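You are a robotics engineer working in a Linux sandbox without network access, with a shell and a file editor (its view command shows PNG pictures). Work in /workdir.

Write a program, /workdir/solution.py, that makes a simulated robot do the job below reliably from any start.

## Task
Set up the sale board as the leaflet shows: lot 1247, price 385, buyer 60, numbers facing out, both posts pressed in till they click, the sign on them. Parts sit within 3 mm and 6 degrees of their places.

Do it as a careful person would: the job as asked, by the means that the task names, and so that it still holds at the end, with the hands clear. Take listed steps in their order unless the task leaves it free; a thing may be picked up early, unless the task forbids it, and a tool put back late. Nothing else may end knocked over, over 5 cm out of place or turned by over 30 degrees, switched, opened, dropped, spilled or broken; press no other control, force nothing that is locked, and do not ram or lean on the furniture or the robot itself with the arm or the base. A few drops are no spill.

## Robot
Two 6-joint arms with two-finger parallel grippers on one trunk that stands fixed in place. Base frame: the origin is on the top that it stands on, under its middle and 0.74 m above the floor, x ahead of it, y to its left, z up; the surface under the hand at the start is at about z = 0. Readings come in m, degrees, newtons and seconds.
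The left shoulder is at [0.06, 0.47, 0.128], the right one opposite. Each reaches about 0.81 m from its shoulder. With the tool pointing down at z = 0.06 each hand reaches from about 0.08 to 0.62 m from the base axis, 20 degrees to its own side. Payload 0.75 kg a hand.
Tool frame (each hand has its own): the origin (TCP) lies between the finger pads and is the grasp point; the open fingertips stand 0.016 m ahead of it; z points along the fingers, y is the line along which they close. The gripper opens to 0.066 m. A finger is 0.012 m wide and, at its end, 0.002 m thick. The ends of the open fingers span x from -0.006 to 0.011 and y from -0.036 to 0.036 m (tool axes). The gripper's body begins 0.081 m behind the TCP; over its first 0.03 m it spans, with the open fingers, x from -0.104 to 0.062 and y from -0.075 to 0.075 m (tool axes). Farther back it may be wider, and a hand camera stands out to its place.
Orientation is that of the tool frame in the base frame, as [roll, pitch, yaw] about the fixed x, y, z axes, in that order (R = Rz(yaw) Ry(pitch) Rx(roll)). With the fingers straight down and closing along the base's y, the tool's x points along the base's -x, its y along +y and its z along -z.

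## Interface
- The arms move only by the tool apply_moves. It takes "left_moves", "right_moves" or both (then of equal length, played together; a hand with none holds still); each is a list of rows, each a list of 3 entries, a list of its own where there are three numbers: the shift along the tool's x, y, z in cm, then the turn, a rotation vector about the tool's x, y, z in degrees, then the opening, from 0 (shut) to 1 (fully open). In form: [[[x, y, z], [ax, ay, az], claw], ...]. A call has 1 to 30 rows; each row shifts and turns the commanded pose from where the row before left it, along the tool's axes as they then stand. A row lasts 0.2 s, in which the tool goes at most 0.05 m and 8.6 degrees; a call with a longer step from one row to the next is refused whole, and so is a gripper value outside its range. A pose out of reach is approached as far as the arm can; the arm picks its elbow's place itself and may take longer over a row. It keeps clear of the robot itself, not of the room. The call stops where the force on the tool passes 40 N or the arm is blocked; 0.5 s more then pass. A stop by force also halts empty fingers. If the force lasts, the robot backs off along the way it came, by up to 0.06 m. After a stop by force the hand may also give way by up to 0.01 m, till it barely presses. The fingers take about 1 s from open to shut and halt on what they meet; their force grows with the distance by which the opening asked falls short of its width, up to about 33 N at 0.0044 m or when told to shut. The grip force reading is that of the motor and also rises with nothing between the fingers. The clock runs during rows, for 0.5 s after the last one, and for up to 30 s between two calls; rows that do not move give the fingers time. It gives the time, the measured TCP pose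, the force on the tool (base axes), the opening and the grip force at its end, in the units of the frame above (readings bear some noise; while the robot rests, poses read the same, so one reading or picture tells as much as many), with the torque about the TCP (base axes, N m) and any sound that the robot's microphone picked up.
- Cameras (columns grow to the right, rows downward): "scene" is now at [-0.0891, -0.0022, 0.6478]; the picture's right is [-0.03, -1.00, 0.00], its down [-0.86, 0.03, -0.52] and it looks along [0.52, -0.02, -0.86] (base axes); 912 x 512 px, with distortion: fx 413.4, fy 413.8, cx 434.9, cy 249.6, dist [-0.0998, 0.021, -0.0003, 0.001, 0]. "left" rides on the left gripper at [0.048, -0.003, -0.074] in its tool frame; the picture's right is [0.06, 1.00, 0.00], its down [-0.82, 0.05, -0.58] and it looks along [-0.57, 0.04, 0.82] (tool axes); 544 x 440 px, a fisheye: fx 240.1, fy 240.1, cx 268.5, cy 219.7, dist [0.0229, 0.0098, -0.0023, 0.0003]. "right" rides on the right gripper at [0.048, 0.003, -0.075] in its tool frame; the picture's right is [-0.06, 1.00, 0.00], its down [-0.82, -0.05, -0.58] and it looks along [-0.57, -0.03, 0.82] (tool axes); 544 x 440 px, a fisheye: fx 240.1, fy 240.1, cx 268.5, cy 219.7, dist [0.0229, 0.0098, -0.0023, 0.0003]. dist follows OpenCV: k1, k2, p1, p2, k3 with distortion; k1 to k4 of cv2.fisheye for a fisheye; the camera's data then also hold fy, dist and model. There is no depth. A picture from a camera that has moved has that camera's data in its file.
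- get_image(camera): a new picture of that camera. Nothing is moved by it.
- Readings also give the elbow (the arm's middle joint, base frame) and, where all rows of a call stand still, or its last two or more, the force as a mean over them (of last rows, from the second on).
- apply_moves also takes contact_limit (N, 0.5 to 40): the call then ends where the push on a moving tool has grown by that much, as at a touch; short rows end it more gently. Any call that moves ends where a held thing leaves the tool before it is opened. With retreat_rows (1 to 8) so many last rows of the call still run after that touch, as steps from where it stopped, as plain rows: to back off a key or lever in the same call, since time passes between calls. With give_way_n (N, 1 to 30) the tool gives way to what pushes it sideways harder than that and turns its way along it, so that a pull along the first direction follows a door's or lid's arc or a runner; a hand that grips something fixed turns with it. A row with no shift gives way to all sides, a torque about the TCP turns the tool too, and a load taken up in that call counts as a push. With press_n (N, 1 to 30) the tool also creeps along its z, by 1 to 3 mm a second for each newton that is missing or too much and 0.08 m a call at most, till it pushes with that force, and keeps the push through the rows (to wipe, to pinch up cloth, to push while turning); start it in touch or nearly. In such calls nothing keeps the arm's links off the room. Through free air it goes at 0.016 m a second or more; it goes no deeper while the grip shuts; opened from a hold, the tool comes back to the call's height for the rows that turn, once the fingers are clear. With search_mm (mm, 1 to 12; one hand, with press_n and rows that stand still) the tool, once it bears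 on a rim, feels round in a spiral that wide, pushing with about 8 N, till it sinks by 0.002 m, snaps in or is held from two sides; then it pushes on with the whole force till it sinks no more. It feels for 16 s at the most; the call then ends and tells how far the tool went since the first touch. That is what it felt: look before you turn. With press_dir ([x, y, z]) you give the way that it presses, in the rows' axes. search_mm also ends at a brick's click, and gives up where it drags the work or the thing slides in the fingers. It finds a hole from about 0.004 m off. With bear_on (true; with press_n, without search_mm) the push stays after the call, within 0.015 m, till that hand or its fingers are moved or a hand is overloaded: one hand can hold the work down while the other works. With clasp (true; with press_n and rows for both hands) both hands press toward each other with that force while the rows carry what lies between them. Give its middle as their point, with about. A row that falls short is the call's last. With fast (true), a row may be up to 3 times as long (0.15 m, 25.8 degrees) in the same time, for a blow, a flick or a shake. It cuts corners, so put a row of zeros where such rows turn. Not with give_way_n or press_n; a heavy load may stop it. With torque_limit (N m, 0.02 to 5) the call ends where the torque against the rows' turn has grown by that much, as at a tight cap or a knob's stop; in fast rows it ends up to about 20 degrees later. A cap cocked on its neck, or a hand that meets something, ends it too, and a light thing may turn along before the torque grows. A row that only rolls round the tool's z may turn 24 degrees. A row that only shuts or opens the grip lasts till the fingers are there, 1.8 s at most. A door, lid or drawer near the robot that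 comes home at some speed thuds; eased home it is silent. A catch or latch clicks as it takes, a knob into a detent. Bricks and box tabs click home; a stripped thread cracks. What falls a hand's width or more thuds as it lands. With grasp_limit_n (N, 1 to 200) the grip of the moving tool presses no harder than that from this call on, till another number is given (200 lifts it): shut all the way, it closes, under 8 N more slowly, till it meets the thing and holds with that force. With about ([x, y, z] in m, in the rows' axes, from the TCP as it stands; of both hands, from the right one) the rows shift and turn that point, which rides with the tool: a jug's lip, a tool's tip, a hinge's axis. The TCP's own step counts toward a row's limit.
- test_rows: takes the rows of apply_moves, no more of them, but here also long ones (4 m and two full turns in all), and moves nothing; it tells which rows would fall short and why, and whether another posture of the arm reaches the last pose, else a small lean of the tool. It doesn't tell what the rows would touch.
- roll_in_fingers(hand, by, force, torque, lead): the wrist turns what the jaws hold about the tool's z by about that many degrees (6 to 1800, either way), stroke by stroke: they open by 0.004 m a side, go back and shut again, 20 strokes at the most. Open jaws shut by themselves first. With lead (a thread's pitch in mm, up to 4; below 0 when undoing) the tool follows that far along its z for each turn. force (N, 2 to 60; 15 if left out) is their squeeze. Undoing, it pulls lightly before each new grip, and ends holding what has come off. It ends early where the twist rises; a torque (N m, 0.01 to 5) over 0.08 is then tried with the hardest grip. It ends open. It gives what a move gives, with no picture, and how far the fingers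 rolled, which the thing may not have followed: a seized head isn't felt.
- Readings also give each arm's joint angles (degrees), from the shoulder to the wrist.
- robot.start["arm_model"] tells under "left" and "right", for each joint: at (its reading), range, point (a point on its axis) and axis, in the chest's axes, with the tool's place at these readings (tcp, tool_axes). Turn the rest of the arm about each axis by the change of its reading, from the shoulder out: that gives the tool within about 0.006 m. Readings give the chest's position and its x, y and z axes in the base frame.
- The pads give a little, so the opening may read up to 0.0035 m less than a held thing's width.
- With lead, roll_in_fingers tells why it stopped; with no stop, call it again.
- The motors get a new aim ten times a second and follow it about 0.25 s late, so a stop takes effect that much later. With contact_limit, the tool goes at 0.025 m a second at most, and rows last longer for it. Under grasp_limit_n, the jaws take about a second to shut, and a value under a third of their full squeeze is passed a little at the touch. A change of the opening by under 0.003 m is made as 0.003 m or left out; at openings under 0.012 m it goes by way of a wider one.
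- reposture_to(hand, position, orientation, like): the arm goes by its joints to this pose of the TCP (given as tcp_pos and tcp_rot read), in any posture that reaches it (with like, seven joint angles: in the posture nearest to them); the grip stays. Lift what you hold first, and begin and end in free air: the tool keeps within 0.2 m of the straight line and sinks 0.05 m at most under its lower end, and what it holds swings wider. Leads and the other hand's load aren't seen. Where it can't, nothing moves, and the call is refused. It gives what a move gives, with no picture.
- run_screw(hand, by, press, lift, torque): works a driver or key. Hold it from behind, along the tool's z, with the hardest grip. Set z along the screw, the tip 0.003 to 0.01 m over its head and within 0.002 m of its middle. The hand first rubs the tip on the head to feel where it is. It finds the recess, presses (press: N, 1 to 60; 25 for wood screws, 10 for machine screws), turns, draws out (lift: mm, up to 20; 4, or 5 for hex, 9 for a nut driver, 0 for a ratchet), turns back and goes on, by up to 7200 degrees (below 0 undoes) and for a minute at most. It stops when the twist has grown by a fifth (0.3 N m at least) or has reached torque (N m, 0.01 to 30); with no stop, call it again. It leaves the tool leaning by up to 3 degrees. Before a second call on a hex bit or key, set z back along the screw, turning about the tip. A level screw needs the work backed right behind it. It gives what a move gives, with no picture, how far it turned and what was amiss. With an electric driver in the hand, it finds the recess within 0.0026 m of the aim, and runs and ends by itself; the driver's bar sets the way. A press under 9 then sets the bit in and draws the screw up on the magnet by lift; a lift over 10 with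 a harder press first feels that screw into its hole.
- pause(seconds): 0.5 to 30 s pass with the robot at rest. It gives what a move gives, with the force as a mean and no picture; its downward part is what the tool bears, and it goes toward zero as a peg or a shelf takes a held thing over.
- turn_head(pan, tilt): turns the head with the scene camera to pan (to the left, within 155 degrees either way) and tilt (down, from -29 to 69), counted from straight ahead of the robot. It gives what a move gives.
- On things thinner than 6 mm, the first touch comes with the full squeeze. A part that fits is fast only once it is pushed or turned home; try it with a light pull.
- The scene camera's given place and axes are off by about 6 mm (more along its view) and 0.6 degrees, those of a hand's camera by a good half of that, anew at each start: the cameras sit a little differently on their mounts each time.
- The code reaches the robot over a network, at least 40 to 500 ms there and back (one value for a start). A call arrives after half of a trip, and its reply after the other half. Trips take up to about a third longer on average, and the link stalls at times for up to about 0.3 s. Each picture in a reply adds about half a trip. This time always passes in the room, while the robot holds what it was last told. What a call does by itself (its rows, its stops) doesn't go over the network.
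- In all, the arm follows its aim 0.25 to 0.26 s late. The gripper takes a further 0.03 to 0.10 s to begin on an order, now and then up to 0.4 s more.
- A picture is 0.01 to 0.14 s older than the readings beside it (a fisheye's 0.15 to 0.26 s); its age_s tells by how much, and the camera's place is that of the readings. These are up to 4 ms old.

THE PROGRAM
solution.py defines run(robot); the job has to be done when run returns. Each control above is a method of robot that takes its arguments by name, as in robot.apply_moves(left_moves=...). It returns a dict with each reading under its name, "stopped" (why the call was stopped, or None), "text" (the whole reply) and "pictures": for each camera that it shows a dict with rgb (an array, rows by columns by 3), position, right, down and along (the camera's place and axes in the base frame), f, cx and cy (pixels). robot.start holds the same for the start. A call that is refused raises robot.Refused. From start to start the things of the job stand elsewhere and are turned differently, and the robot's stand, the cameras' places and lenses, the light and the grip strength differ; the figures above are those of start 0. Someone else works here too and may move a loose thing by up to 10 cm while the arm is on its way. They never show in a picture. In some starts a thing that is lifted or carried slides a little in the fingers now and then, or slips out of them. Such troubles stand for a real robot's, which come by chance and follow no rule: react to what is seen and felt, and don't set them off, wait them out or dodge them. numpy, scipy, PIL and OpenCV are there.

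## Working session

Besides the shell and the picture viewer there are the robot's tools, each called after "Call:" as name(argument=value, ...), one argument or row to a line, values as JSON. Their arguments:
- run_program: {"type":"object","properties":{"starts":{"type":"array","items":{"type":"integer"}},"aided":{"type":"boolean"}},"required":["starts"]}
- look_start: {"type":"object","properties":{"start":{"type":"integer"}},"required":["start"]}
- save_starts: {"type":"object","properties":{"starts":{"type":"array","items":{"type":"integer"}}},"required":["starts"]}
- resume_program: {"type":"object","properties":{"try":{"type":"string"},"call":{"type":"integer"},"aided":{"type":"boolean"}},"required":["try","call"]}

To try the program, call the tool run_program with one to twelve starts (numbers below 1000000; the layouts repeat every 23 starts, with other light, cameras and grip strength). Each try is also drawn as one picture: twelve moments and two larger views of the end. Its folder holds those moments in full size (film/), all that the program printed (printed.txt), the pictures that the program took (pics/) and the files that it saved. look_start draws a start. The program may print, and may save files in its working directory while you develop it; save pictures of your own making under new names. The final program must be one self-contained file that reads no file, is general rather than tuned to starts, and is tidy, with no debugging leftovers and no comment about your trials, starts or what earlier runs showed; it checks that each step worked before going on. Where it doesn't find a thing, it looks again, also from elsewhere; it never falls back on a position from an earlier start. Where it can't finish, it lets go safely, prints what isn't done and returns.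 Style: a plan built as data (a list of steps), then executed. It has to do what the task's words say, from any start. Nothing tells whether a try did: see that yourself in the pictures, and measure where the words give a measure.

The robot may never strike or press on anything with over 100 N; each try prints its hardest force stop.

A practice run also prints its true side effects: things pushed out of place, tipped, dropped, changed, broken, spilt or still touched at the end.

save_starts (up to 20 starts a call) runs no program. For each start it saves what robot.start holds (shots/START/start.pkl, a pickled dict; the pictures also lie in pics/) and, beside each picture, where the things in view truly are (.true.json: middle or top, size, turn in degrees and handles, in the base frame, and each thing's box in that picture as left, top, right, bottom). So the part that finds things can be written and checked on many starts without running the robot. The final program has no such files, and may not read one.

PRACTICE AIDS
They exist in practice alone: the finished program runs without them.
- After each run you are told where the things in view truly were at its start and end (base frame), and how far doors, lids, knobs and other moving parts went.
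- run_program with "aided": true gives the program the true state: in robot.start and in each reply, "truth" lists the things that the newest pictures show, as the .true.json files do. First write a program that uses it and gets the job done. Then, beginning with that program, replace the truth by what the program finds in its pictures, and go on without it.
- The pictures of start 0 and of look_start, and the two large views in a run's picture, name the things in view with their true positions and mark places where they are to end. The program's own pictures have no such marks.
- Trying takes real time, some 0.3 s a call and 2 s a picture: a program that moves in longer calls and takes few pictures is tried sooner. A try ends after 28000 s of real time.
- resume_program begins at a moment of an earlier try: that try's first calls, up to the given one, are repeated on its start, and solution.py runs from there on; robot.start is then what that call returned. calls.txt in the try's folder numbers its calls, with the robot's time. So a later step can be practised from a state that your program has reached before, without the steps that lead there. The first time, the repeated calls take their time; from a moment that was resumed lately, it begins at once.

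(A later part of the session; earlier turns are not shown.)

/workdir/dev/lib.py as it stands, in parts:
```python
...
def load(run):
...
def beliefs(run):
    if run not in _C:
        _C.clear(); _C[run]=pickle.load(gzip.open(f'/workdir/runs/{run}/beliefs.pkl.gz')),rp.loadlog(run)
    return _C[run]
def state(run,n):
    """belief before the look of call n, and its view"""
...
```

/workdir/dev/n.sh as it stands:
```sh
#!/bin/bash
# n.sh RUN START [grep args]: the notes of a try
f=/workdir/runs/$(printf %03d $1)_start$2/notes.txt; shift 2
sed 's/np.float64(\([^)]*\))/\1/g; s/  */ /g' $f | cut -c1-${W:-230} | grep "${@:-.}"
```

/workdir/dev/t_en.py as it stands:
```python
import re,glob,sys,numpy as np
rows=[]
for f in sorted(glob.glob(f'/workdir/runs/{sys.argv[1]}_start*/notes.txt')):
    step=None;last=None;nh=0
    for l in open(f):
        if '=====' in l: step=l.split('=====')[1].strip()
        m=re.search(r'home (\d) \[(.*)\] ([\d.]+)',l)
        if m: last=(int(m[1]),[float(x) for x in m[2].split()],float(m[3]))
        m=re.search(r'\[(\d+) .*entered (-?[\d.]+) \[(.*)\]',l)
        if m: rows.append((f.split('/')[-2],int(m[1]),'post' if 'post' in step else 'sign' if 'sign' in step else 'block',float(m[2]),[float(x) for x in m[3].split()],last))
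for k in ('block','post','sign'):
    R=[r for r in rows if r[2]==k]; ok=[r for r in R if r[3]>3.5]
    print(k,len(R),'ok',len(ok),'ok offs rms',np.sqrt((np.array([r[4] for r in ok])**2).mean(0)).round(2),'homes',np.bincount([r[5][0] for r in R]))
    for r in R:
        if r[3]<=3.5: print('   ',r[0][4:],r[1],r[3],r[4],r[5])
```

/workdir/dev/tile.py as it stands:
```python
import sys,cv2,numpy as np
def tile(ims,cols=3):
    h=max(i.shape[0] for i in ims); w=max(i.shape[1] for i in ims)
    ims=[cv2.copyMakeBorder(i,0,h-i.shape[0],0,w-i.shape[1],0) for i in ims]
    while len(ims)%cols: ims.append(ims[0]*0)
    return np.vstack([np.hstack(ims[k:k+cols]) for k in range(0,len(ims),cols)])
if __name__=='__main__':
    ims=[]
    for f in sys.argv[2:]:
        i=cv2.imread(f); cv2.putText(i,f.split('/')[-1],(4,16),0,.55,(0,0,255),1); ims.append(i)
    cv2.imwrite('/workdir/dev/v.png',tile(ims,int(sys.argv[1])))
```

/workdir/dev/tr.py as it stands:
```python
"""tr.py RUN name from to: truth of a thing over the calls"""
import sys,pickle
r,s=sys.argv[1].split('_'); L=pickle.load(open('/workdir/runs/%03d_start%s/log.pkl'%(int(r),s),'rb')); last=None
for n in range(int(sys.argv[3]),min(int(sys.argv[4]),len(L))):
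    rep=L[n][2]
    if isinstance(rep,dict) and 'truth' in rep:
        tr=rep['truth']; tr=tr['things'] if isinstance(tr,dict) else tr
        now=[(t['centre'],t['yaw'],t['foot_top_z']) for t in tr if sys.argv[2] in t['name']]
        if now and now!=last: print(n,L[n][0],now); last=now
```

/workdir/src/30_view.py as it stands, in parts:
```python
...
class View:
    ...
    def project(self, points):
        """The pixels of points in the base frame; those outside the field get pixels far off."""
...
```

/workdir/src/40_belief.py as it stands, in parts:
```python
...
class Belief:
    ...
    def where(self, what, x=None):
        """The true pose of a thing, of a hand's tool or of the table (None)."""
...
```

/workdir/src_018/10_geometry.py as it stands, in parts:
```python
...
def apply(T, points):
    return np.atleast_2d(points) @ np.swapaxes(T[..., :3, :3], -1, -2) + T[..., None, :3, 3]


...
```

Call:
run_program(
  starts=[14,19,5,9,104,117,125,133,148,156,163,177],
  aided=true,
)

```text
start 14: the program ran to its end; ended at 785 s after 457 calls; force stops 0; side effects: none; picture: runs/021_start14/film.png
truly, at the start (base frame, m): stepped board middle [0.409, -0.026, 0.066], turned 157.0 degrees; figure three block middle [0.083, 0.239, 0.028], turned -100.0 degrees; figure one block middle [0.147, 0.068, 0.028], turned -98.0 degrees; figure zero block middle [0.144, 0.126, 0.028], turned 178.0 degrees; figure seven block middle [0.24, 0.3, 0.028], turned 9.0 degrees; figure five block middle [0.144, 0.357, 0.028], turned 177.0 degrees; figure four block middle [0.424, -0.507, 0.028], turned -27.0 degrees; figure six block middle [0.357, -0.285, 0.028], turned 79.0 degrees; figure eight block middle [0.182, -0.178, 0.028],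 turned 27.0 degrees; figure two block middle [0.391, -0.362, 0.028], turned -71.0 degrees; red sign middle [0.458, 0.309, 0.025], turned -33.0 degrees; brass post middle [0.171, -0.362, 0.052], turned -52.0 degrees; brass post middle [0.205, -0.406, 0.052], turned -52.0 degrees; leaflet middle [0.629, -0.405, 0.133], turned -90.0 degrees; post holder middle [0.188, -0.384, 0.012], turned -52.0 degrees; figure nine block middle [0.305, 0.273, 0.028], turned -87.0 degrees
truly, at the end (base frame, m): stepped board middle [0.409, -0.026, 0.066], turned 157.0 degrees; figure three block middle [0.395, 0.007, 0.074], turned 158.0 degrees; figure one block middle [0.418, -0.064, 0.112], turned 158.0 degrees; figure zero block middle [0.328, 0.095, 0.036], turned 157.0 degrees; figure seven block middle [0.285, -0.009, 0.112], turned 157.0 degrees; figure five block middle [0.306, 0.044, 0.074], turned 158.0 degrees; figure four block middle [0.329, -0.027, 0.112], turned 158.0 degrees; figure six block middle [0.372, 0.077, 0.036], turned 157.0 degrees; figure eight block middle [0.35, 0.025, 0.074], turned 157.0 degrees; figure two block middle [0.374, -0.045, 0.112], turned 158.0 degrees; red sign middle [0.376, -0.104, 0.173], turned 157.0 degrees; brass post middle [0.266, -0.057, 0.121], turned -143.0 degrees; post holder middle [0.187, -0.382, 0.012], turned -52.0 degrees; figure nine block middle [0.305, 0.273, 0.028], turned -87.0 degrees; dome nut middle [0.135, 0.635, 0.011], turned -56.0 degrees; middle cheek middle [0.265, 0.708, 0.014], turned -90.0 degrees
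At the sign: the sign has slipped from the fingers.
solution.py:574: RuntimeWarning: invalid value encountered in divide
  return (gains * outline * view.holds(inner)).sum(1) / outline.sum(1)
The sale board is set up.
calls 458 pictures 151 t 785.2 cpu 105

start 19: the program ran to its end; ended at 696 s after 398 calls; force stops 0; side effects: none; picture: runs/021_start19/film.png
truly, at the start (base frame, m): stepped board middle [0.293, -0.074, 0.066], turned 177.0 degrees; figure three block middle [0.565, 0.082, 0.028], turned 15.0 degrees; figure one block middle [0.277, 0.152, 0.028], turned 20.0 degrees; figure zero block middle [0.274, 0.078, 0.028], turned 24.0 degrees; figure seven block middle [0.222, 0.333, 0.028], turned -19.0 degrees; figure five block middle [0.148, 0.363, 0.028], turned -160.0 degrees; figure four block middle [0.207, -0.246, 0.028], turned 42.0 degrees; figure six block middle [0.386, -0.214, 0.028], turned -161.0 degrees; figure eight block middle [0.323, -0.519, 0.028], turned -136.0 degrees; figure two block middle [0.36, -0.437, 0.028], turned 32.0 degrees; red sign middle [0.382, 0.292, 0.025], turned -87.0 degrees; brass post middle [0.206, -0.344, 0.052], turned -117.0 degrees; brass post middle [0.18, -0.394, 0.052], turned -117.0 degrees; post holder middle [0.193, -0.369, 0.012], turned -117.0 degrees; outer cheek middle [0.362, 0.653, 0.015], turned -90.0 degrees; plate rest middle [0.315, 0.655, 0.006], turned -90.0 degrees
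truly, at the end (base frame, m): stepped board middle [0.293, -0.074, 0.066], turned 177.0 degrees; figure three block middle [0.269, -0.049, 0.074], turned 178.0 degrees; figure one block middle [0.315, -0.107, 0.112], turned 177.0 degrees; figure zero block middle [0.175, 0.012, 0.036], turned 178.0 degrees; figure seven block middle [0.17, -0.1, 0.112], turned 177.0 degrees; figure five block middle [0.174, -0.044, 0.074], turned 178.0 degrees; figure four block middle [0.219, -0.103, 0.112], turned 177.0 degrees; figure six block middle [0.224, 0.01, 0.036], turned 178.0 degrees; figure eight block middle [0.221, -0.047, 0.074], turned 177.0 degrees; figure two block middle [0.266, -0.105, 0.112], turned 177.0 degrees; red sign middle [0.29, -0.158, 0.173], turned 178.0 degrees; brass post middle [0.409, -0.163, 0.121], turned -132.0 degrees; brass post middle [0.17, -0.152, 0.121], turned -153.0 degrees; post holder middle [0.192, -0.37, 0.012], turned -117.0 degrees; dome nut middle [0.135, 0.585, 0.011], turned -56.0 degrees; middle cheek middle [0.265, 0.658, 0.014], turned -90.0 degrees
The sale board is set up.
calls 399 pictures 136 t 695.4 cpu 89

start 5: the program ran to its end; ended at 987 s after 569 calls; force stops 0; side effects: none; picture: runs/021_start5/film.png
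truly, at the start (base frame, m): stepped board middle [0.442, 0.035, 0.066], turned -168.0 degrees; figure three block middle [0.092, 0.04, 0.028], turned 59.0 degrees; figure one block middle [0.171, 0.062, 0.028], turned -102.0 degrees; figure zero block middle [0.165, 0.229, 0.028], turned -152.0 degrees; figure seven block middle [0.227, 0.488, 0.028], turned 167.0 degrees; figure five block middle [0.194, 0.392, 0.028], turned 152.0 degrees; figure four block middle [0.297, -0.183, 0.028], turned 88.0 degrees; figure six block middle [0.198, 0.12, 0.028], turned -30.0 degrees; figure eight block middle [0.145, -0.017, 0.028], turned -107.0 degrees; figure two block middle [0.233, -0.085, 0.028], turned 88.0 degrees; red sign middle [0.44, 0.306, 0.025], turned 58.0 degrees; brass post middle [0.198, -0.287, 0.052], turned -128.0 degrees; brass post middle [0.164, -0.332, 0.052], turned -128.0 degrees; leaflet middle [0.543, -0.332, 0.133], turned -87.0 degrees; post holder middle [0.181, -0.309, 0.012], turned -128.0 degrees; figure nine block middle [0.255, 0.323, 0.028], turned -87.0 degrees
truly, at the end (base frame, m): stepped board middle [0.443, 0.034, 0.066], turned -168.0 degrees; figure three block middle [0.413, 0.053, 0.074], turned -168.0 degrees; figure one block middle [0.473, 0.008, 0.112], turned -168.0 degrees; figure zero block middle [0.308, 0.087, 0.036], turned -168.0 degrees; figure seven block middle [0.331, -0.023, 0.112], turned -168.0 degrees; figure five block middle [0.32, 0.032, 0.074], turned -167.0 degrees; figure four block middle [0.378, -0.013, 0.112], turned -168.0 degrees; figure six block middle [0.355, 0.098, 0.036], turned -168.0 degrees; figure eight block middle [0.367, 0.043, 0.074], turned -167.0 degrees; figure two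 block middle [0.426, -0.002, 0.112], turned -168.0 degrees; red sign middle [0.462, -0.047, 0.173], turned -168.0 degrees; brass post middle [0.578, -0.022, 0.121], turned 100.0 degrees; brass post middle [0.344, -0.073, 0.121], turned 151.0 degrees; figure nine block middle [0.255, 0.323, 0.028], turned -87.0 degrees; post holder middle [0.182, -0.308, 0.012], turned -128.0 degrees; leaflet middle [0.543, -0.332, 0.133], turned -87.0 degrees
At the left post: the grip on the post has the wrong width.
At the sign: the sign does not go in.
At the sign: the sign does not go in.
The sale board is set up.
calls 570 pictures 177 t 986.5 cpu 99

start 9: the program ran to its end; ended at 1144 s after 574 calls; force stops 0; side effects: none; picture: runs/021_start9/film.png
truly, at the start (base frame, m): stepped board middle [0.447, 0.007, 0.066], turned -2.0 degrees; figure three block middle [0.219, 0.082, 0.028], turned -72.0 degrees; figure one block middle [0.124, 0.133, 0.028], turned -3.0 degrees; figure zero block middle [0.139, 0.252, 0.028], turned -30.0 degrees; figure seven block middle [0.132, 0.047, 0.028], turned -170.0 degrees; figure five block middle [0.191, 0.333, 0.028], turned 90.0 degrees; figure four block middle [0.329, -0.148, 0.028], turned 138.0 degrees; figure six block middle [0.409, -0.374, 0.028], turned 159.0 degrees; figure eight block middle [0.012, -0.254, 0.028], turned -106.0 degrees; figure two block middle [0.1, -0.018, 0.028], turned -47.0 degrees; red sign middle [0.436, 0.282, 0.025], turned -117.0 degrees; brass post middle [0.369, -0.215, 0.052], turned -111.0 degrees; brass post middle [0.349, -0.268, 0.052], turned -111.0 degrees; post holder middle [0.359, -0.241, 0.012], turned -111.0 degrees; figure nine block middle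 [0.305, 0.273, 0.028], turned -87.0 degrees; leaflet middle [0.606, -0.35, 0.133], turned -91.0 degrees
truly, at the end (base frame, m): stepped board middle [0.315, 0.024, 0.066], turned 3.0 degrees; figure three block middle [0.341, 0.001, 0.074], turned 3.0 degrees; figure one block middle [0.29, 0.054, 0.112], turned 3.0 degrees; figure zero block middle [0.439, -0.05, 0.036], turned 3.0 degrees; figure seven block middle [0.434, 0.062, 0.112], turned 3.0 degrees; figure five block middle [0.436, 0.007, 0.074], turned 3.0 degrees; figure four block middle [0.386, 0.06, 0.112], turned 3.0 degrees; figure six block middle [0.391, -0.053, 0.036], turned 3.0 degrees; figure eight block middle [0.389, 0.004, 0.074], turned 3.0 degrees; figure two block middle [0.337, 0.057, 0.112], turned 3.0 degrees; red sign middle [0.31, 0.107, 0.173], turned 3.0 degrees; brass post middle [0.19, 0.101, 0.121], turned -177.0 degrees; brass post middle [0.43, 0.114, 0.121], turned 3.0 degrees; figure nine block middle [0.305, 0.273, 0.028], turned -87.0 degrees; dome nut middle [0.135, 0.635, 0.011], turned -56.0 degrees; middle cheek middle [0.265, 0.709, 0.014], turned -90.0 degrees
The sale board is set up.
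calls 575 pictures 182 t 1143.6 cpu 127

start 104: the program ran to its end; ended at 907 s after 454 calls; force stops 0; side effects: none; picture: runs/021_start104/film.png
truly, at the start (base frame, m): stepped board middle [0.356, -0.045, 0.066], turned 3.0 degrees; figure three block middle [0.225, 0.24, 0.028], turned -140.0 degrees; figure one block middle [0.366, 0.316, 0.028], turned 74.0 degrees; figure zero block middle [0.301, 0.421, 0.028], turned 7.0 degrees; figure seven block middle [0.035, 0.227, 0.028], turned -10.0 degrees; figure five block middle [0.13, 0.329, 0.028], turned 150.0 degrees; figure four block middle [0.429, -0.381, 0.028], turned -108.0 degrees; figure six block middle [0.099, -0.294, 0.028], turned -106.0 degrees; figure eight block middle [0.233, -0.478, 0.028], turned -34.0 degrees; figure two block middle [0.315, -0.203, 0.028], turned -84.0 degrees; red sign middle [0.491, 0.252, 0.025], turned -60.0 degrees; brass post middle [0.296, -0.338, 0.052], turned -88.0 degrees; brass post middle [0.298, -0.394, 0.052], turned -88.0 degrees; post holder middle [0.297, -0.366, 0.012], turned -88.0 degrees; figure nine block middle [0.305, 0.273, 0.028], turned -87.0 degrees; leaflet middle [0.598, -0.388, 0.133], turned -89.0 degrees
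truly, at the end (base frame, m): stepped board middle [0.356, -0.045, 0.066], turned 3.0 degrees; figure three block middle [0.383, -0.068, 0.074], turned 3.0 degrees; figure one block middle [0.331, -0.014, 0.112], turned 3.0 degrees; figure zero block middle [0.48, -0.119, 0.036], turned 3.0 degrees; figure seven block middle [0.475, -0.008, 0.112], turned 3.0 degrees; figure five block middle [0.478, -0.063, 0.074], turned 3.0 degrees; figure four block middle [0.427, -0.01, 0.112], turned 3.0 degrees; figure six block middle [0.433, -0.122, 0.036], turned 3.0 degrees; figure eight block middle [0.43, -0.066, 0.074], turned 3.0 degrees; figure two block middle [0.379, -0.013, 0.112], turned 3.0 degrees; red sign middle [0.351, 0.039, 0.173], turned 3.0 degrees; brass post middle [0.232, 0.033, 0.121], turned 123.0 degrees; brass post middle [0.472, 0.044, 0.121], turned 136.0 degrees; post holder middle [0.297, -0.366, 0.012], turned -88.0 degrees; figure nine block middle [0.305, 0.273, 0.028], turned -87.0 degrees; dome nut middle [0.135, 0.635, 0.011], turned -56.0 degrees
At the right post: the grip on the post has the wrong width.
The sale board is set up.
calls 455 pictures 148 t 906.7 cpu 116

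start 117: the program ran to its end; ended at 882 s after 514 calls; force stops 0; side effects: none; picture: runs/021_start117/film.png
truly, at the start (base frame, m): stepped board middle [0.351, 0.047, 0.066], turned -177.0 degrees; figure three block middle [0.206, 0.258, 0.028], turned -168.0 degrees; figure one block middle [0.147, 0.03, 0.028], turned 139.0 degrees; figure zero block middle [0.125, 0.144, 0.028], turned -9.0 degrees; figure seven block middle [0.354, 0.429, 0.028], turned 132.0 degrees; figure five block middle [0.034, 0.157, 0.028], turned 38.0 degrees; figure four block middle [0.155, -0.113, 0.028], turned 17.0 degrees; figure six block middle [0.09, -0.127, 0.028], turned 13.0 degrees; figure eight block middle [0.131, -0.051, 0.028], turned -48.0 degrees; figure two block middle [0.36, -0.186, 0.028], turned -55.0 degrees; red sign middle [0.45, 0.319, 0.025], turned 107.0 degrees; brass post middle [0.232, -0.237, 0.052], turned -52.0 degrees; brass post middle [0.267, -0.281, 0.052], turned -52.0 degrees; post holder middle [0.249, -0.259, 0.012], turned -52.0 degrees; leaflet middle [0.546, -0.296, 0.133], turned -89.0 degrees; figure nine block middle [0.255, 0.323, 0.028], turned -87.0 degrees
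truly, at the end (base frame, m): stepped board middle [0.243, 0.102, 0.066], turned -145.0 degrees; figure three block middle [0.21, 0.107, 0.074], turned -145.0 degrees; figure one block middle [0.281, 0.089, 0.112], turned -145.0 degrees; figure zero block middle [0.097, 0.097, 0.036], turned -145.0 degrees; figure seven block middle [0.163, 0.006, 0.112], turned -145.0 degrees; figure five block middle [0.131, 0.052, 0.074], turned -145.0 degrees; figure four block middle [0.203, 0.033, 0.112], turned -145.0 degrees; figure six block middle [0.137, 0.125, 0.036], turned -145.0 degrees; figure eight block middle [0.17, 0.08, 0.074], turned -145.0 degrees; figure two block middle [0.242, 0.061, 0.112], turned -145.0 degrees; red sign middle [0.291, 0.033, 0.173], turned -145.0 degrees; brass post middle [0.194, -0.036, 0.121], turned -99.0 degrees; brass post middle [0.39, 0.102, 0.121], turned -70.0 degrees; figure nine block middle [0.255, 0.323, 0.028], turned -87.0 degrees; post holder middle [0.248, -0.26, 0.012], turned -52.0 degrees; dome nut middle [0.085, 0.685, 0.011], turned -56.0 degrees
The sale board is set up.
calls 515 pictures 161 t 881.6 cpu 119

start 125: the program ran to its end; ended at 730 s after 413 calls; force stops 0; side effects: none; picture: runs/021_start125/film.png
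truly, at the start (base frame, m): stepped board middle [0.315, -0.014, 0.066], turned 35.0 degrees; figure three block middle [0.213, 0.288, 0.028], turned -56.0 degrees; figure one block middle [0.389, 0.463, 0.028], turned -51.0 degrees; figure zero block middle [0.397, 0.269, 0.028], turned -22.0 degrees; figure seven block middle [0.258, 0.503, 0.028], turned -108.0 degrees; figure five block middle [0.137, 0.208, 0.028], turned 112.0 degrees; figure four block middle [0.131, -0.226, 0.028], turned 105.0 degrees; figure six block middle [0.217, -0.308, 0.028], turned -75.0 degrees; figure eight block middle [0.243, -0.238, 0.028], turned -114.0 degrees; figure two block middle [0.39, -0.23, 0.028], turned -168.0 degrees; red sign middle [0.507, 0.312, 0.025], turned 67.0 degrees; brass post middle [0.4, -0.298, 0.052], turned -51.0 degrees; brass post middle [0.436, -0.341, 0.052], turned -51.0 degrees; post holder middle [0.418, -0.319, 0.012], turned -51.0 degrees; leaflet middle [0.619, -0.347, 0.133], turned -90.0 degrees; figure nine block middle [0.305, 0.323, 0.028], turned -87.0 degrees
truly, at the end (base frame, m): stepped board middle [0.315, -0.014, 0.066], turned 35.0 degrees; figure three block middle [0.35, -0.019, 0.074], turned 36.0 degrees; figure one block middle [0.278, -0.001, 0.112], turned 35.0 degrees; figure zero block middle [0.46, -0.01, 0.036], turned 35.0 degrees; figure seven block middle [0.395, 0.082, 0.112], turned 35.0 degrees; figure five block middle [0.428, 0.035, 0.074], turned 35.0 degrees; figure four block middle [0.356, 0.053, 0.112], turned 35.0 degrees; figure six block middle [0.421, -0.038, 0.036], turned 35.0 degrees; figure eight block middle [0.388, 0.008, 0.074], turned 35.0 degrees; figure two block middle [0.317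, 0.026, 0.112], turned 35.0 degrees; red sign middle [0.267, 0.056, 0.173], turned 35.0 degrees; brass post middle [0.169, -0.015, 0.121], turned -40.0 degrees; brass post middle [0.365, 0.124, 0.121], turned -128.0 degrees; figure nine block middle [0.305, 0.323, 0.028], turned -87.0 degrees; post holder middle [0.418, -0.319, 0.012], turned -51.0 degrees; dome nut middle [0.135, 0.685, 0.011], turned -56.0 degrees
The sale board is set up.
calls 414 pictures 132 t 729.6 cpu 104

start 133: the program ran to its end; ended at 712 s after 412 calls; force stops 0; side effects: none; picture: runs/021_start133/film.png
truly, at the start (base frame, m): stepped board middle [0.339, -0.044, 0.066], turned -101.0 degrees; figure three block middle [0.081, 0.037, 0.028], turned 19.0 degrees; figure one block middle [0.167, 0.102, 0.028], turned -67.0 degrees; figure zero block middle [0.083, 0.148, 0.028], turned -25.0 degrees; figure seven block middle [0.273, 0.391, 0.028], turned -37.0 degrees; figure five block middle [0.159, 0.261, 0.028], turned 92.0 degrees; figure four block middle [0.417, -0.322, 0.028], turned -133.0 degrees; figure six block middle [0.169, -0.336, 0.028], turned -131.0 degrees; figure eight block middle [0.05, -0.09, 0.028], turned 106.0 degrees; figure two block middle [0.168, -0.266, 0.028], turned 12.0 degrees; red sign middle [0.543, 0.355, 0.025], turned -79.0 degrees; brass post middle [0.341, -0.303, 0.052], turned -103.0 degrees; brass post middle [0.328, -0.358, 0.052], turned -103.0 degrees; post holder middle [0.334, -0.33, 0.012], turned -103.0 degrees; figure nine block middle [0.305, 0.273, 0.028], turned -87.0 degrees; middle cheek middle [0.265, 0.708, 0.014], turned -90.0 degrees
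truly, at the end (base frame, m): stepped board middle [0.339, -0.044, 0.066], turned -101.0 degrees; figure three block middle [0.311, -0.064, 0.074], turned -101.0 degrees; figure one block middle [0.375, -0.027, 0.112], turned -101.0 degrees; figure zero block middle [0.238, -0.148, 0.036], turned -101.0 degrees; figure seven block middle [0.349, -0.168, 0.112], turned -101.0 degrees; figure five block middle [0.293, -0.158, 0.074], turned -101.0 degrees; figure four block middle [0.357, -0.121, 0.112], turned -101.0 degrees; figure six block middle [0.247, -0.101, 0.036], turned -101.0 degrees; figure eight block middle [0.302, -0.111, 0.074], turned -101.0 degrees; figure two block middle [0.366, -0.074, 0.112], turned -100.0 degrees; red sign middle [0.422, -0.059, 0.173], turned -101.0 degrees; brass post middle [0.444, 0.059, 0.121], turned 140.0 degrees; brass post middle [0.4, -0.177, 0.121], turned -3.0 degrees; post holder middle [0.334, -0.33, 0.012], turned -103.0 degrees; figure nine block middle [0.305, 0.273, 0.028], turned -87.0 degrees; dome nut middle [0.135, 0.635, 0.011], turned -56.0 degrees
The sale board is set up.
calls 413 pictures 138 t 712.3 cpu 87

start 148: the program ran to its end; ended at 955 s after 509 calls; force stops 0; side effects: none; picture: runs/021_start148/film.png
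truly, at the start (base frame, m): stepped board middle [0.315, -0.014, 0.066], turned 35.0 degrees; figure three block middle [0.213, 0.288, 0.028], turned -56.0 degrees; figure one block middle [0.389, 0.463, 0.028], turned -51.0 degrees; figure zero block middle [0.397, 0.27, 0.028], turned -22.0 degrees; figure seven block middle [0.258, 0.503, 0.028], turned -108.0 degrees; figure five block middle [0.137, 0.208, 0.028], turned 112.0 degrees; figure four block middle [0.131, -0.226, 0.028], turned 105.0 degrees; figure six block middle [0.217, -0.308, 0.028], turned -75.0 degrees; figure eight block middle [0.243, -0.238, 0.028], turned -114.0 degrees; figure two block middle [0.39, -0.23, 0.028], turned -168.0 degrees; red sign middle [0.507, 0.312, 0.025], turned 68.0 degrees; brass post middle [0.4, -0.297, 0.052], turned -51.0 degrees; brass post middle [0.436, -0.341, 0.052], turned -51.0 degrees; post holder middle [0.418, -0.319, 0.012], turned -51.0 degrees; figure nine block middle [0.305, 0.323, 0.028], turned -87.0 degrees; leaflet middle [0.619, -0.347, 0.133], turned -90.0 degrees
truly, at the end (base frame, m): stepped board middle [0.315, -0.014, 0.066], turned 35.0 degrees; figure three block middle [0.35, -0.019, 0.074], turned 36.0 degrees; figure one block middle [0.277, -0.001, 0.112], turned 35.0 degrees; figure zero block middle [0.46, -0.01, 0.036], turned 35.0 degrees; figure seven block middle [0.396, 0.082, 0.112], turned 36.0 degrees; figure five block middle [0.428, 0.035, 0.074], turned 35.0 degrees; figure four block middle [0.356, 0.054, 0.112], turned 35.0 degrees; figure six block middle [0.421, -0.038, 0.036], turned 35.0 degrees; figure eight block middle [0.388, 0.008, 0.074], turned 35.0 degrees; figure two block middle [0.317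, 0.026, 0.112], turned 35.0 degrees; red sign middle [0.267, 0.054, 0.173], turned 35.0 degrees; brass post middle [0.169, -0.015, 0.121], turned -160.0 degrees; brass post middle [0.365, 0.124, 0.121], turned -86.0 degrees; figure nine block middle [0.305, 0.323, 0.028], turned -87.0 degrees; post holder middle [0.418, -0.319, 0.012], turned -51.0 degrees; dome nut middle [0.135, 0.685, 0.011], turned -56.0 degrees
The sale board is set up.
calls 510 pictures 159 t 954.7 cpu 111

start 156: the program ran to its end; ended at 887 s after 536 calls; force stops 0; side effects: none; picture: runs/021_start156/film.png
truly, at the start (base frame, m): stepped board middle [0.339, -0.043, 0.066], turned -101.0 degrees; figure three block middle [0.081, 0.037, 0.028], turned 19.0 degrees; figure one block middle [0.167, 0.102, 0.028], turned -67.0 degrees; figure zero block middle [0.083, 0.148, 0.028], turned -25.0 degrees; figure seven block middle [0.273, 0.391, 0.028], turned -37.0 degrees; figure five block middle [0.159, 0.261, 0.028], turned 92.0 degrees; figure four block middle [0.417, -0.321, 0.028], turned -133.0 degrees; figure six block middle [0.17, -0.336, 0.028], turned -131.0 degrees; figure eight block middle [0.05, -0.09, 0.028], turned 106.0 degrees; figure two block middle [0.168, -0.266, 0.028], turned 12.0 degrees; red sign middle [0.543, 0.355, 0.025], turned -79.0 degrees; brass post middle [0.341, -0.303, 0.052], turned -103.0 degrees; brass post middle [0.328, -0.357, 0.052], turned -103.0 degrees; figure nine block middle [0.305, 0.273, 0.028], turned -87.0 degrees; outer cheek middle [0.362, 0.703, 0.015], turned -90.0 degrees; plate rest middle [0.315, 0.705, 0.006], turned -90.0 degrees
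truly, at the end (base frame, m): stepped board middle [0.339, -0.043, 0.066], turned -101.0 degrees; figure three block middle [0.311, -0.064, 0.074], turned -101.0 degrees; figure one block middle [0.374, -0.027, 0.112], turned -101.0 degrees; figure zero block middle [0.238, -0.148, 0.036], turned -101.0 degrees; figure seven block middle [0.348, -0.168, 0.112], turned -100.0 degrees; figure five block middle [0.294, -0.159, 0.074], turned -101.0 degrees; figure four block middle [0.358, -0.121, 0.112], turned -101.0 degrees; figure six block middle [0.248, -0.1, 0.036], turned -101.0 degrees; figure eight block middle [0.302, -0.111, 0.074], turned -101.0 degrees; figure two block middle [0.366, -0.074, 0.112], turned -101.0 degrees; red sign middle [0.421, -0.058, 0.173], turned -101.0 degrees; brass post middle [0.444, 0.059, 0.121], turned 139.0 degrees; brass post middle [0.4, -0.177, 0.121], turned 35.0 degrees; post holder middle [0.334, -0.33, 0.012], turned -103.0 degrees; figure nine block middle [0.305, 0.273, 0.028], turned -87.0 degrees; dome nut middle [0.135, 0.635, 0.011], turned -56.0 degrees
At the 0 of the buyer: the blue block is cocked.
The sale board is set up.
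calls 537 pictures 176 t 886.6 cpu 105

start 163: the program ran to its end; ended at 926 s after 464 calls; force stops 0; side effects: none; picture: runs/021_start163/film.png
truly, at the start (base frame, m): stepped board middle [0.351, 0.047, 0.066], turned -177.0 degrees; figure three block middle [0.206, 0.258, 0.028], turned -168.0 degrees; figure one block middle [0.147, 0.03, 0.028], turned 139.0 degrees; figure zero block middle [0.125, 0.144, 0.028], turned -9.0 degrees; figure seven block middle [0.354, 0.429, 0.028], turned 132.0 degrees; figure five block middle [0.034, 0.157, 0.028], turned 38.0 degrees; figure four block middle [0.155, -0.113, 0.028], turned 17.0 degrees; figure six block middle [0.09, -0.127, 0.028], turned 13.0 degrees; figure eight block middle [0.131, -0.051, 0.028], turned -48.0 degrees; figure two block middle [0.36, -0.185, 0.028], turned -55.0 degrees; red sign middle [0.45, 0.32, 0.025], turned 107.0 degrees; brass post middle [0.232, -0.237, 0.052], turned -52.0 degrees; brass post middle [0.267, -0.281, 0.052], turned -52.0 degrees; post holder middle [0.249, -0.259, 0.012], turned -52.0 degrees; leaflet middle [0.546, -0.296, 0.133], turned -89.0 degrees; figure nine block middle [0.255, 0.323, 0.028], turned -87.0 degrees
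truly, at the end (base frame, m): stepped board middle [0.249, 0.104, 0.066], turned -161.0 degrees; figure three block middle [0.218, 0.118, 0.074], turned -161.0 degrees; figure one block middle [0.281, 0.082, 0.112], turned -161.0 degrees; figure zero block middle [0.107, 0.141, 0.036], turned -161.0 degrees; figure seven block middle [0.145, 0.035, 0.112], turned -161.0 degrees; figure five block middle [0.126, 0.088, 0.074], turned -161.0 degrees; figure four block middle [0.19, 0.05, 0.112], turned -161.0 degrees; figure six block middle [0.153, 0.157, 0.036], turned -161.0 degrees; figure eight block middle [0.171, 0.104, 0.074], turned -161.0 degrees; figure two block middle [0.236, 0.065, 0.112], turned -161.0 degrees; red sign middle [0.275, 0.025, 0.173], turned 19.0 degrees; brass post middle [0.389, 0.063, 0.121], turned 19.0 degrees; brass post middle [0.162, -0.014, 0.121], turned -42.0 degrees; figure nine block middle [0.255, 0.323, 0.028], turned -87.0 degrees; post holder middle [0.248, -0.26, 0.012], turned -52.0 degrees; dome nut middle [0.085, 0.685, 0.011], turned -56.0 degrees
The sale board is set up.
calls 465 pictures 148 t 925.1 cpu 121

start 177: the program ran to its end; ended at 702 s after 410 calls; force stops 0; side effects: none; picture: runs/021_start177/film.png
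truly, at the start (base frame, m): stepped board middle [0.241, -0.071, 0.066], turned 91.0 degrees; figure three block middle [0.582, 0.146, 0.028], turned -73.0 degrees; figure one block middle [0.212, 0.233, 0.028], turned 6.0 degrees; figure zero block middle [0.082, 0.104, 0.028], turned -42.0 degrees; figure seven block middle [0.381, -0.118, 0.028], turned 96.0 degrees; figure five block middle [0.247, 0.182, 0.028], turned 165.0 degrees; figure four block middle [0.359, -0.287, 0.028], turned 79.0 degrees; figure six block middle [0.193, -0.283, 0.028], turned -156.0 degrees; figure eight block middle [0.221, -0.407, 0.028], turned -83.0 degrees; figure two block middle [0.11, -0.287, 0.028], turned 88.0 degrees; red sign middle [0.245, 0.37, 0.025], turned -160.0 degrees; brass post middle [0.338, -0.372, 0.052], turned -107.0 degrees; brass post middle [0.322, -0.426, 0.052], turned -107.0 degrees; post holder middle [0.33, -0.399, 0.012], turned -107.0 degrees; figure nine block middle [0.305, 0.273, 0.028], turned -87.0 degrees; leaflet middle [0.548, -0.331, 0.133], turned -86.0 degrees
truly, at the end (base frame, m): stepped board middle [0.241, -0.071, 0.066], turned 91.0 degrees; figure three block middle [0.265, -0.046, 0.074], turned 90.0 degrees; figure one block middle [0.209, -0.095, 0.112], turned 91.0 degrees; figure zero block middle [0.32, 0.051, 0.036], turned 91.0 degrees; figure seven block middle [0.209, 0.05, 0.112], turned 91.0 degrees; figure five block middle [0.264, 0.051, 0.074], turned 91.0 degrees; figure four block middle [0.209, 0.001, 0.112], turned 91.0 degrees; figure six block middle [0.32, 0.002, 0.036], turned 91.0 degrees; figure eight block middle [0.265, 0.002, 0.074], turned 91.0 degrees; figure two block middle [0.209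, -0.046, 0.112], turned 91.0 degrees; red sign middle [0.157, -0.071, 0.173], turned -89.0 degrees; brass post middle [0.159, -0.192, 0.121], turned 60.0 degrees; brass post middle [0.156, 0.048, 0.121], turned -89.0 degrees; post holder middle [0.329, -0.4, 0.012], turned -106.0 degrees; figure nine block middle [0.305, 0.273, 0.028], turned -87.0 degrees; dome nut middle [0.135, 0.635, 0.011], turned -56.0 degrees
At the 1 of the lot: the white block has turned in the fingers.
At the right post: the grip on the post has the wrong width.
The sale board is set up.
calls 411 pictures 137 t 702.0 cpu 78
```

```bash
cd /workdir/dev; python t_en.py 021 | grep -v "^    "; grep -h "felt" /workdir/runs/021_start*/notes.txt | cut -c1-90; for s in 5 104 177; do W=150 ./n.sh 21 $s -B3 "wrong width"; done; for s in 117 163; do ./n.sh 21 $s -E "drag|lost board"; done; ls ../runs/021_start163/film | head -20
```

```text
block 143 ok 103 ok offs rms [0.64 0.59] homes [13 67 37 17  8  1]
post 34 ok 24 ok offs rms [0.63 0.59] homes [ 0 10  6 13  4  1]
sign 25 ok 11 ok offs rms [0.58 0.51] homes [ 6 11  6  1  1]
[157 t=290.1] felt 15.1 : [0.0012, -0.0003, -0.0125]
[157 t=282.1] felt 14.1 : [0.0003, -0.0009, -0.0133]
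[341 t=630.2] felt 14.3 : [0.0009, -0.0005, -0.0127]
[376 t=628.6] felt 5.1 : [-0.0004, -0.0049, -0.0058]
[177 t=341.9] felt 14.5 : [-0.0021, 0.0034, -0.015]
[475 t=829.2] felt -1.2 : [0.0017, 0.0028, -0.0012]
[520 t=904.1] felt -0.7 : [-0.0028, -0.0043, -0.0003]
[561 t=972.4] felt 19.0 : [-0.0049, -0.0008, -0.0201]
[342 t=596.3] home 0 [ 23.93 -25.57 -34.5 ] 36.89
[347 t=602.3] home 1 [1.16 0.5 2.69] 1.57
[348 t=604.3] shut post 12.8 for 8.0
[350 t=607.4] TROUBLE the grip on the post has the wrong width
[413 t=831.7] home 0 [ 14.65 -7.76 -42.28] 20.92
[415 t=834.0] home 1 [-0.25 -0.16 3.47] 1.15
[416 t=836.1] shut post 12.9 for 8.0
[418 t=839.6] TROUBLE the grip on the post has the wrong width
[369 t=624.9] home 0 [ -5.87 -1.63 -45.72] 15.04
[371 t=627.1] home 1 [1.17 0.32 3.7 ] 1.8
[372 t=628.5] shut post 12.9 for 8.0
[374 t=631.3] TROUBLE the grip on the post has the wrong width
[479 t=797.8] drags 24.764928334534666 [(5, 0, 103.8), (19, 0, 7.4)]
[491 t=834.6] dragged 18 17 [-16.91 -2.01 0.07 -0.04 0.02 2.77]
[426 t=837.4] drags 31.32345221230844 [(5, 0, 103.8), (15, 0, 7.7)]
[441 t=879.0] dragged 14 13 [-16.69 -9.69 0. -0.03 0.07 2.31]
00_0s.png
01_49s.png
02_98s.png
03_138s.png
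04_225s.png
05_319s.png
06_466s.png
07_559s.png
08_659s.png
09_735s.png
10_838s.png
11_926s.png
```

View /workdir/runs/021_start177/film.png

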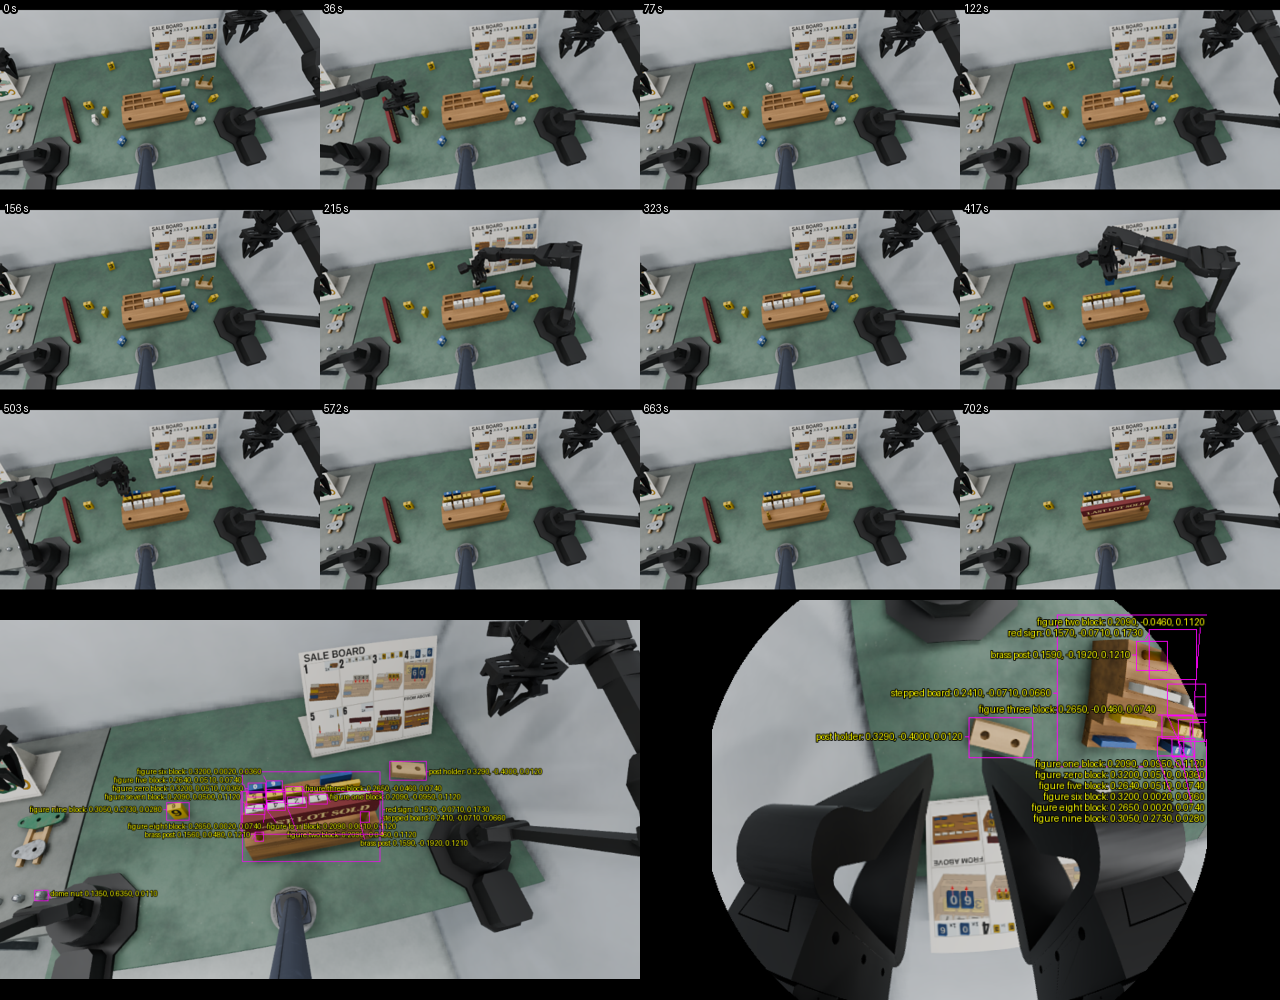

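```bash
cd /workdir/dev; cat > t_sg.py <<'E'
from lib import *
ims=[]
for s in (125,133,117,163,177,9):
    run=f'021_start{s}'; B,L=beliefs(run); b,v=state(run,max(B)); t=b.stock[2]
    px=v.project(apply(b.where(t),t.shape.outline)); c=(px.min(0)+px.max(0))/2; k=2.2
    M=np.array([[k,0,300-k*c[0]],[0,k,200-k*c[1]]]); im=cv2.warpAffine(np.clip(v.rgb[:,:,::-1],0,255).astype(np.uint8),M,(600,440),flags=cv2.INTER_CUBIC)
    cv2.putText(im,str(s),(3,20),0,.7,(255,0,255),2); ims.append(im)
cv2.imwrite('v.png',tile(ims,3))
E
python t_sg.py && echo ok; cat ../shots/0/pics/000_scene.true.json | python -c "
import json,sys
d=json.load(sys.stdin); print(d.keys()); print([t for t in d['things'] if 'sign' in t['name'] or 'board' in t['name']]); print({k:v for k,v in d.items() if k!='things'})"
```

```text
ok
dict_keys(['time_s', 'things'])
[{'name': 'stepped board', 'centre': [0.318, -0.094, 0.066], 'size': [0.31, 0.2, 0.132], 'yaw': -90.0, 'tilt': 0, 'foot_top_z': [0.0, 0.132], 'box': [389, 165, 572, 294]}, {'name': 'red sign', 'centre': [0.365, 0.381, 0.025], 'size': [0.28, 0.018, 0.05], 'yaw': 151.0, 'tilt': 0, 'foot_top_z': [0.0, 0.05], 'box': [164, 161, 280, 287]}]
{'time_s': 0.0}
```

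View /workdir/dev/v.png

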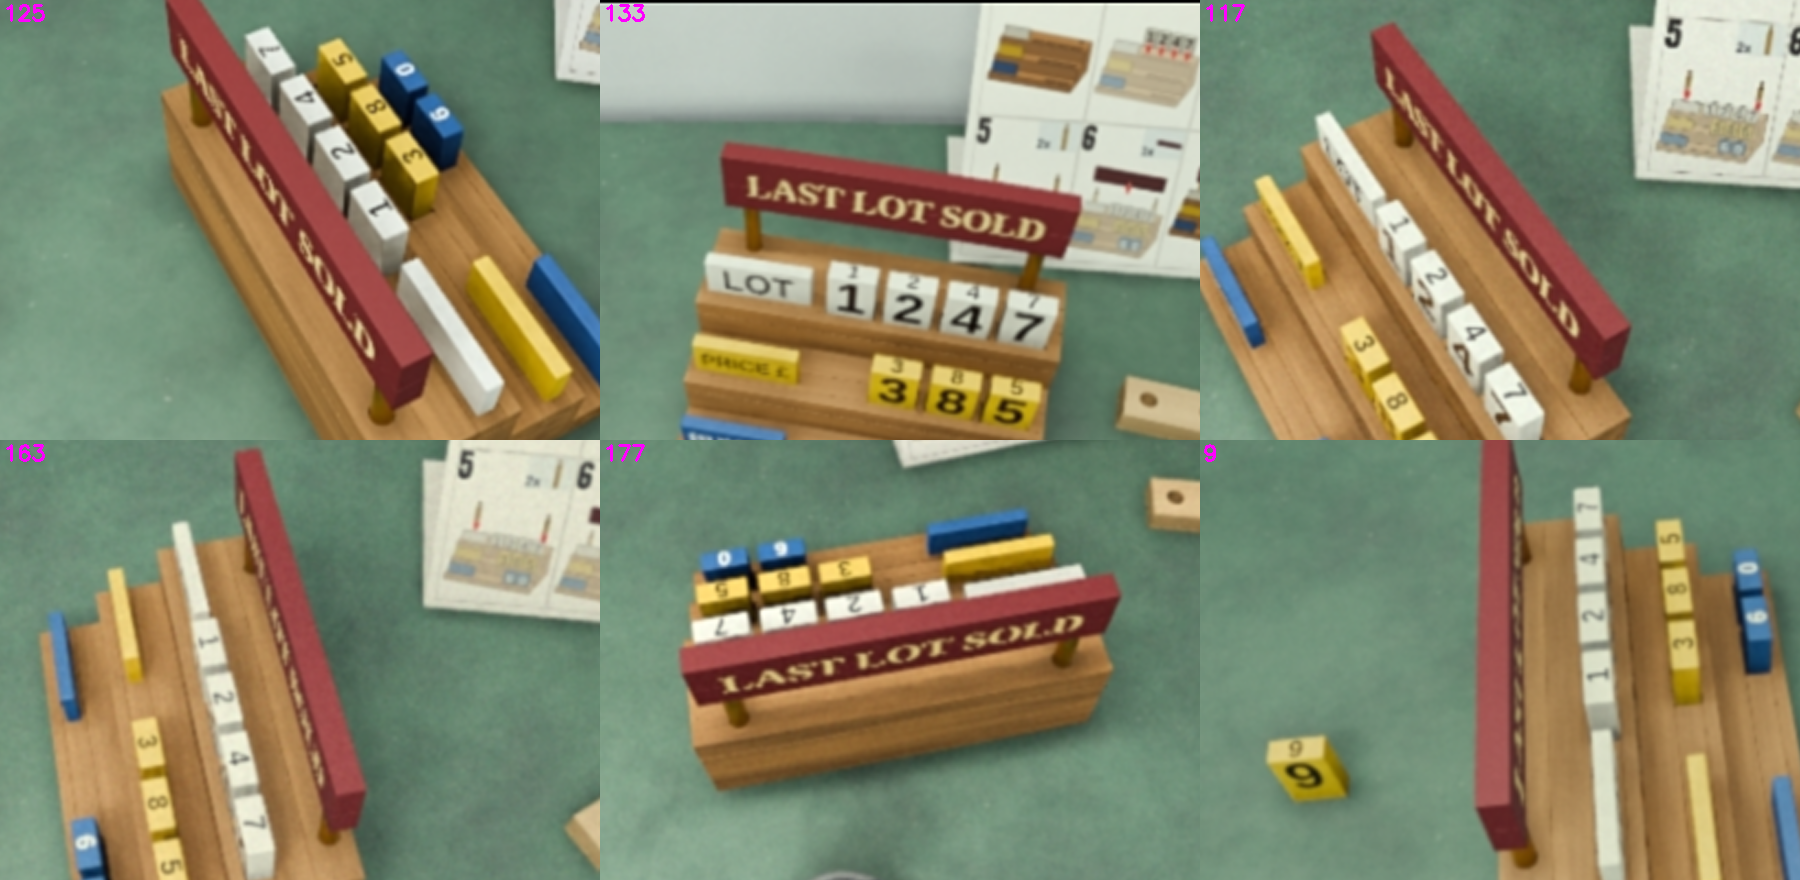

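```bash
cd /workdir/dev; W=130 ./n.sh 21 5 | awk -F'[][ ]' '$2>=425 && $2<=570' | grep -v "home [0-9]" | head -50; python tr.py 21_5 "red sign" 435 480; python tr.py 21_5 "brass" 435 480
```

```text
[427 t=730.7] ===== the sign
[427 t=730.7] plan 9.4 [(0, 'l', 51, 0.0), (9, 'l', 51, 0.8), (9, 'r', 53, 0.9), (2, 'r', 53, 0.8)]
[427 t=730.7] plan 9.0 [(0, 'l', 45, 0.0), (256, 'l', 45, 0.3), (256, 'r', 47, 0.9), (1, 'r', 47, 0.8)]
[435 t=743.1] shut sign 17.6 for 18.0
[436 t=744.7] plan 9.0 [(0, 'l', 96, 0.0), (3, 'l', 96, 0.3), (3, 'r', 47, 0.9), (1, 'r', 47, 0.8)]
[436 t=744.7] plan 9.0 [(0, 'l', 96, 0.0), (3, 'l', 96, 0.3), (3, 'r', 47, 0.9), (1, 'r', 47, 0.8)]
[442 t=757.9] lowered to -0.1 1.5 [ 1. -1. 11.]
[445 t=760.9] put sign [ 0.27 0.35 -0.02 0. 0.02 0.16] (92, 1.0)
[447 t=766.0] ===== the sign
[447 t=766.0] plan 1.3 [(0, 'r', 47, 0.6), (1, 'r', 47, 0.8)]
[453 t=778.5] shut sign 17.6 for 18.0
[454 t=780.4] plan 0.7 [(0, 'r', 96, 0.5), (1, 'r', 96, 0.7)]
[464 t=802.5] entered -1.5 [-0.2 0.9]
[467 t=805.7] entered -1.1 [0.4 0.1]
[470 t=809.0] entered -1.3 [ 0.5 -0.6]
[473 t=812.2] entered -1.1 [-0.6 0.3]
[475 t=829.2] miss right sign 11 14.999999999999998 [(48, 0.71, 1.0, 0), (49, 0.96, 1.0, 0)]
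[475 t=829.2] felt -1.2 : [0.0017, 0.0028, -0.0012]
[476 t=831.5] TROUBLE the sign does not go in
[480 t=841.6] ===== the sign
[480 t=841.6] plan 4.0 [(0, 'r', 96, 0.0), (1, 'r', 96, 4.0)]
[488 t=856.1] entered -1.1 [-0.3 0.6]
[498 t=866.1] entered -0.7 [0. 0.6]
[501 t=869.1] gap 8.2 0.015
[512 t=880.6] entered -0.9 [0.1 0.2]
[518 t=886.9] entered -1.0 [0.2 1.1]
[520 t=904.1] felt -0.7 : [-0.0028, -0.0043, -0.0003]
[521 t=906.3] TROUBLE the sign does not go in
[525 t=915.5] ===== the sign
[525 t=915.5] plan 7.1 [(0, 'r', 96, 0.0), (1, 'r', 96, 7.1)]
[525 t=915.5] plan 7.1 [(0, 'r', 96, 0.0), (1, 'r', 96, 7.1)]
[539 t=936.9] entered -0.7 [-0.2 0.3]
[545 t=942.7] entered -0.8 [-0.7 0.4]
[556 t=954.2] entered -0.9 [ 0.7 -1.2]
[559 t=957.7] entered -0.7 [ 0.3 -0.1]
[560 t=972.4] apply_moves {'stopped': 'stopped in row 2 (right hand): it sank and bears again, or is held from two sides; the comm
[561 t=972.4] felt 19.0 : [-0.0049, -0.0008, -0.0201]
[562 t=974.0] lowered to 0.9 3 [-1. -0. 5.]
[565 t=977.1] put sign [ 0. 0.01 0.02 0.64 -0. 0.01] (95, 0.88)
435 apply_moves [([0.44, 0.306, 0.025], 58.0, [0.0, 0.05])]
436 apply_moves [([0.441, 0.306, 0.06], 58.0, [0.034, 0.085])]
437 apply_moves [([0.231, 0.116, 0.11], -84.0, [0.068, 0.152])]
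438 apply_moves [([0.227, 0.121, 0.059], -83.0, [0.034, 0.085])]
440 apply_moves [([0.229, 0.118, 0.031], -83.0, [0.004, 0.057])]
442 apply_moves [([0.229, 0.118, 0.025], -83.0, [0.0, 0.05])]
454 apply_moves [([0.229, 0.118, 0.061], -83.0, [0.034, 0.087])]
455 apply_moves [([0.312, 0.026, 0.356], 13.0, [0.23, 0.482])]
456 apply_moves [([0.445, -0.076, 0.344], -169.0, [0.293, 0.396])]
458 apply_moves [([0.467, -0.046, 0.204], -168.0, [0.179, 0.229])]
460 apply_moves [([0.466, -0.045, 0.193], -168.0, [0.168, 0.218])]
462 apply_moves [([0.467, -0.046, 0.196], -168.0, [0.17, 0.222])]
464 apply_moves [([0.467, -0.047, 0.193], -168.0, [0.168, 0.218])]
465 apply_moves [([0.466, -0.046, 0.195], -168.0, [0.168, 0.222])]
467 apply_moves [([0.466, -0.046, 0.193], -168.0, [0.168, 0.218])]
468 apply_moves [([0.466, -0.046, 0.195], -168.0, [0.168, 0.222])]
470 apply_moves [([0.466, -0.045, 0.193], -168.0, [0.168, 0.218])]
471 apply_moves [([0.466, -0.046, 0.195], -168.0, [0.168, 0.222])]
473 apply_moves [([0.467, -0.046, 0.193], -168.0, [0.168, 0.218])]
474 apply_moves [([0.469, -0.043, 0.193], -169.0, [0.168, 0.218])]
476 apply_moves [([0.461, -0.029, 0.217], -168.0, [0.19, 0.244])]
477 reposture_to [([0.461, -0.028, 0.216], -168.0, [0.189, 0.243])]
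478 apply_moves [([0.328, -0.435, 0.321], 39.0, [0.232, 0.409])]
479 apply_moves [([0.254, -0.47, 0.291], 0.0, [0.212, 0.37])]
435 apply_moves [([0.578, -0.022, 0.121], 100.0, [0.073, 0.168]), ([0.344, -0.073, 0.121], 151.0, [0.073, 0.168])]
```

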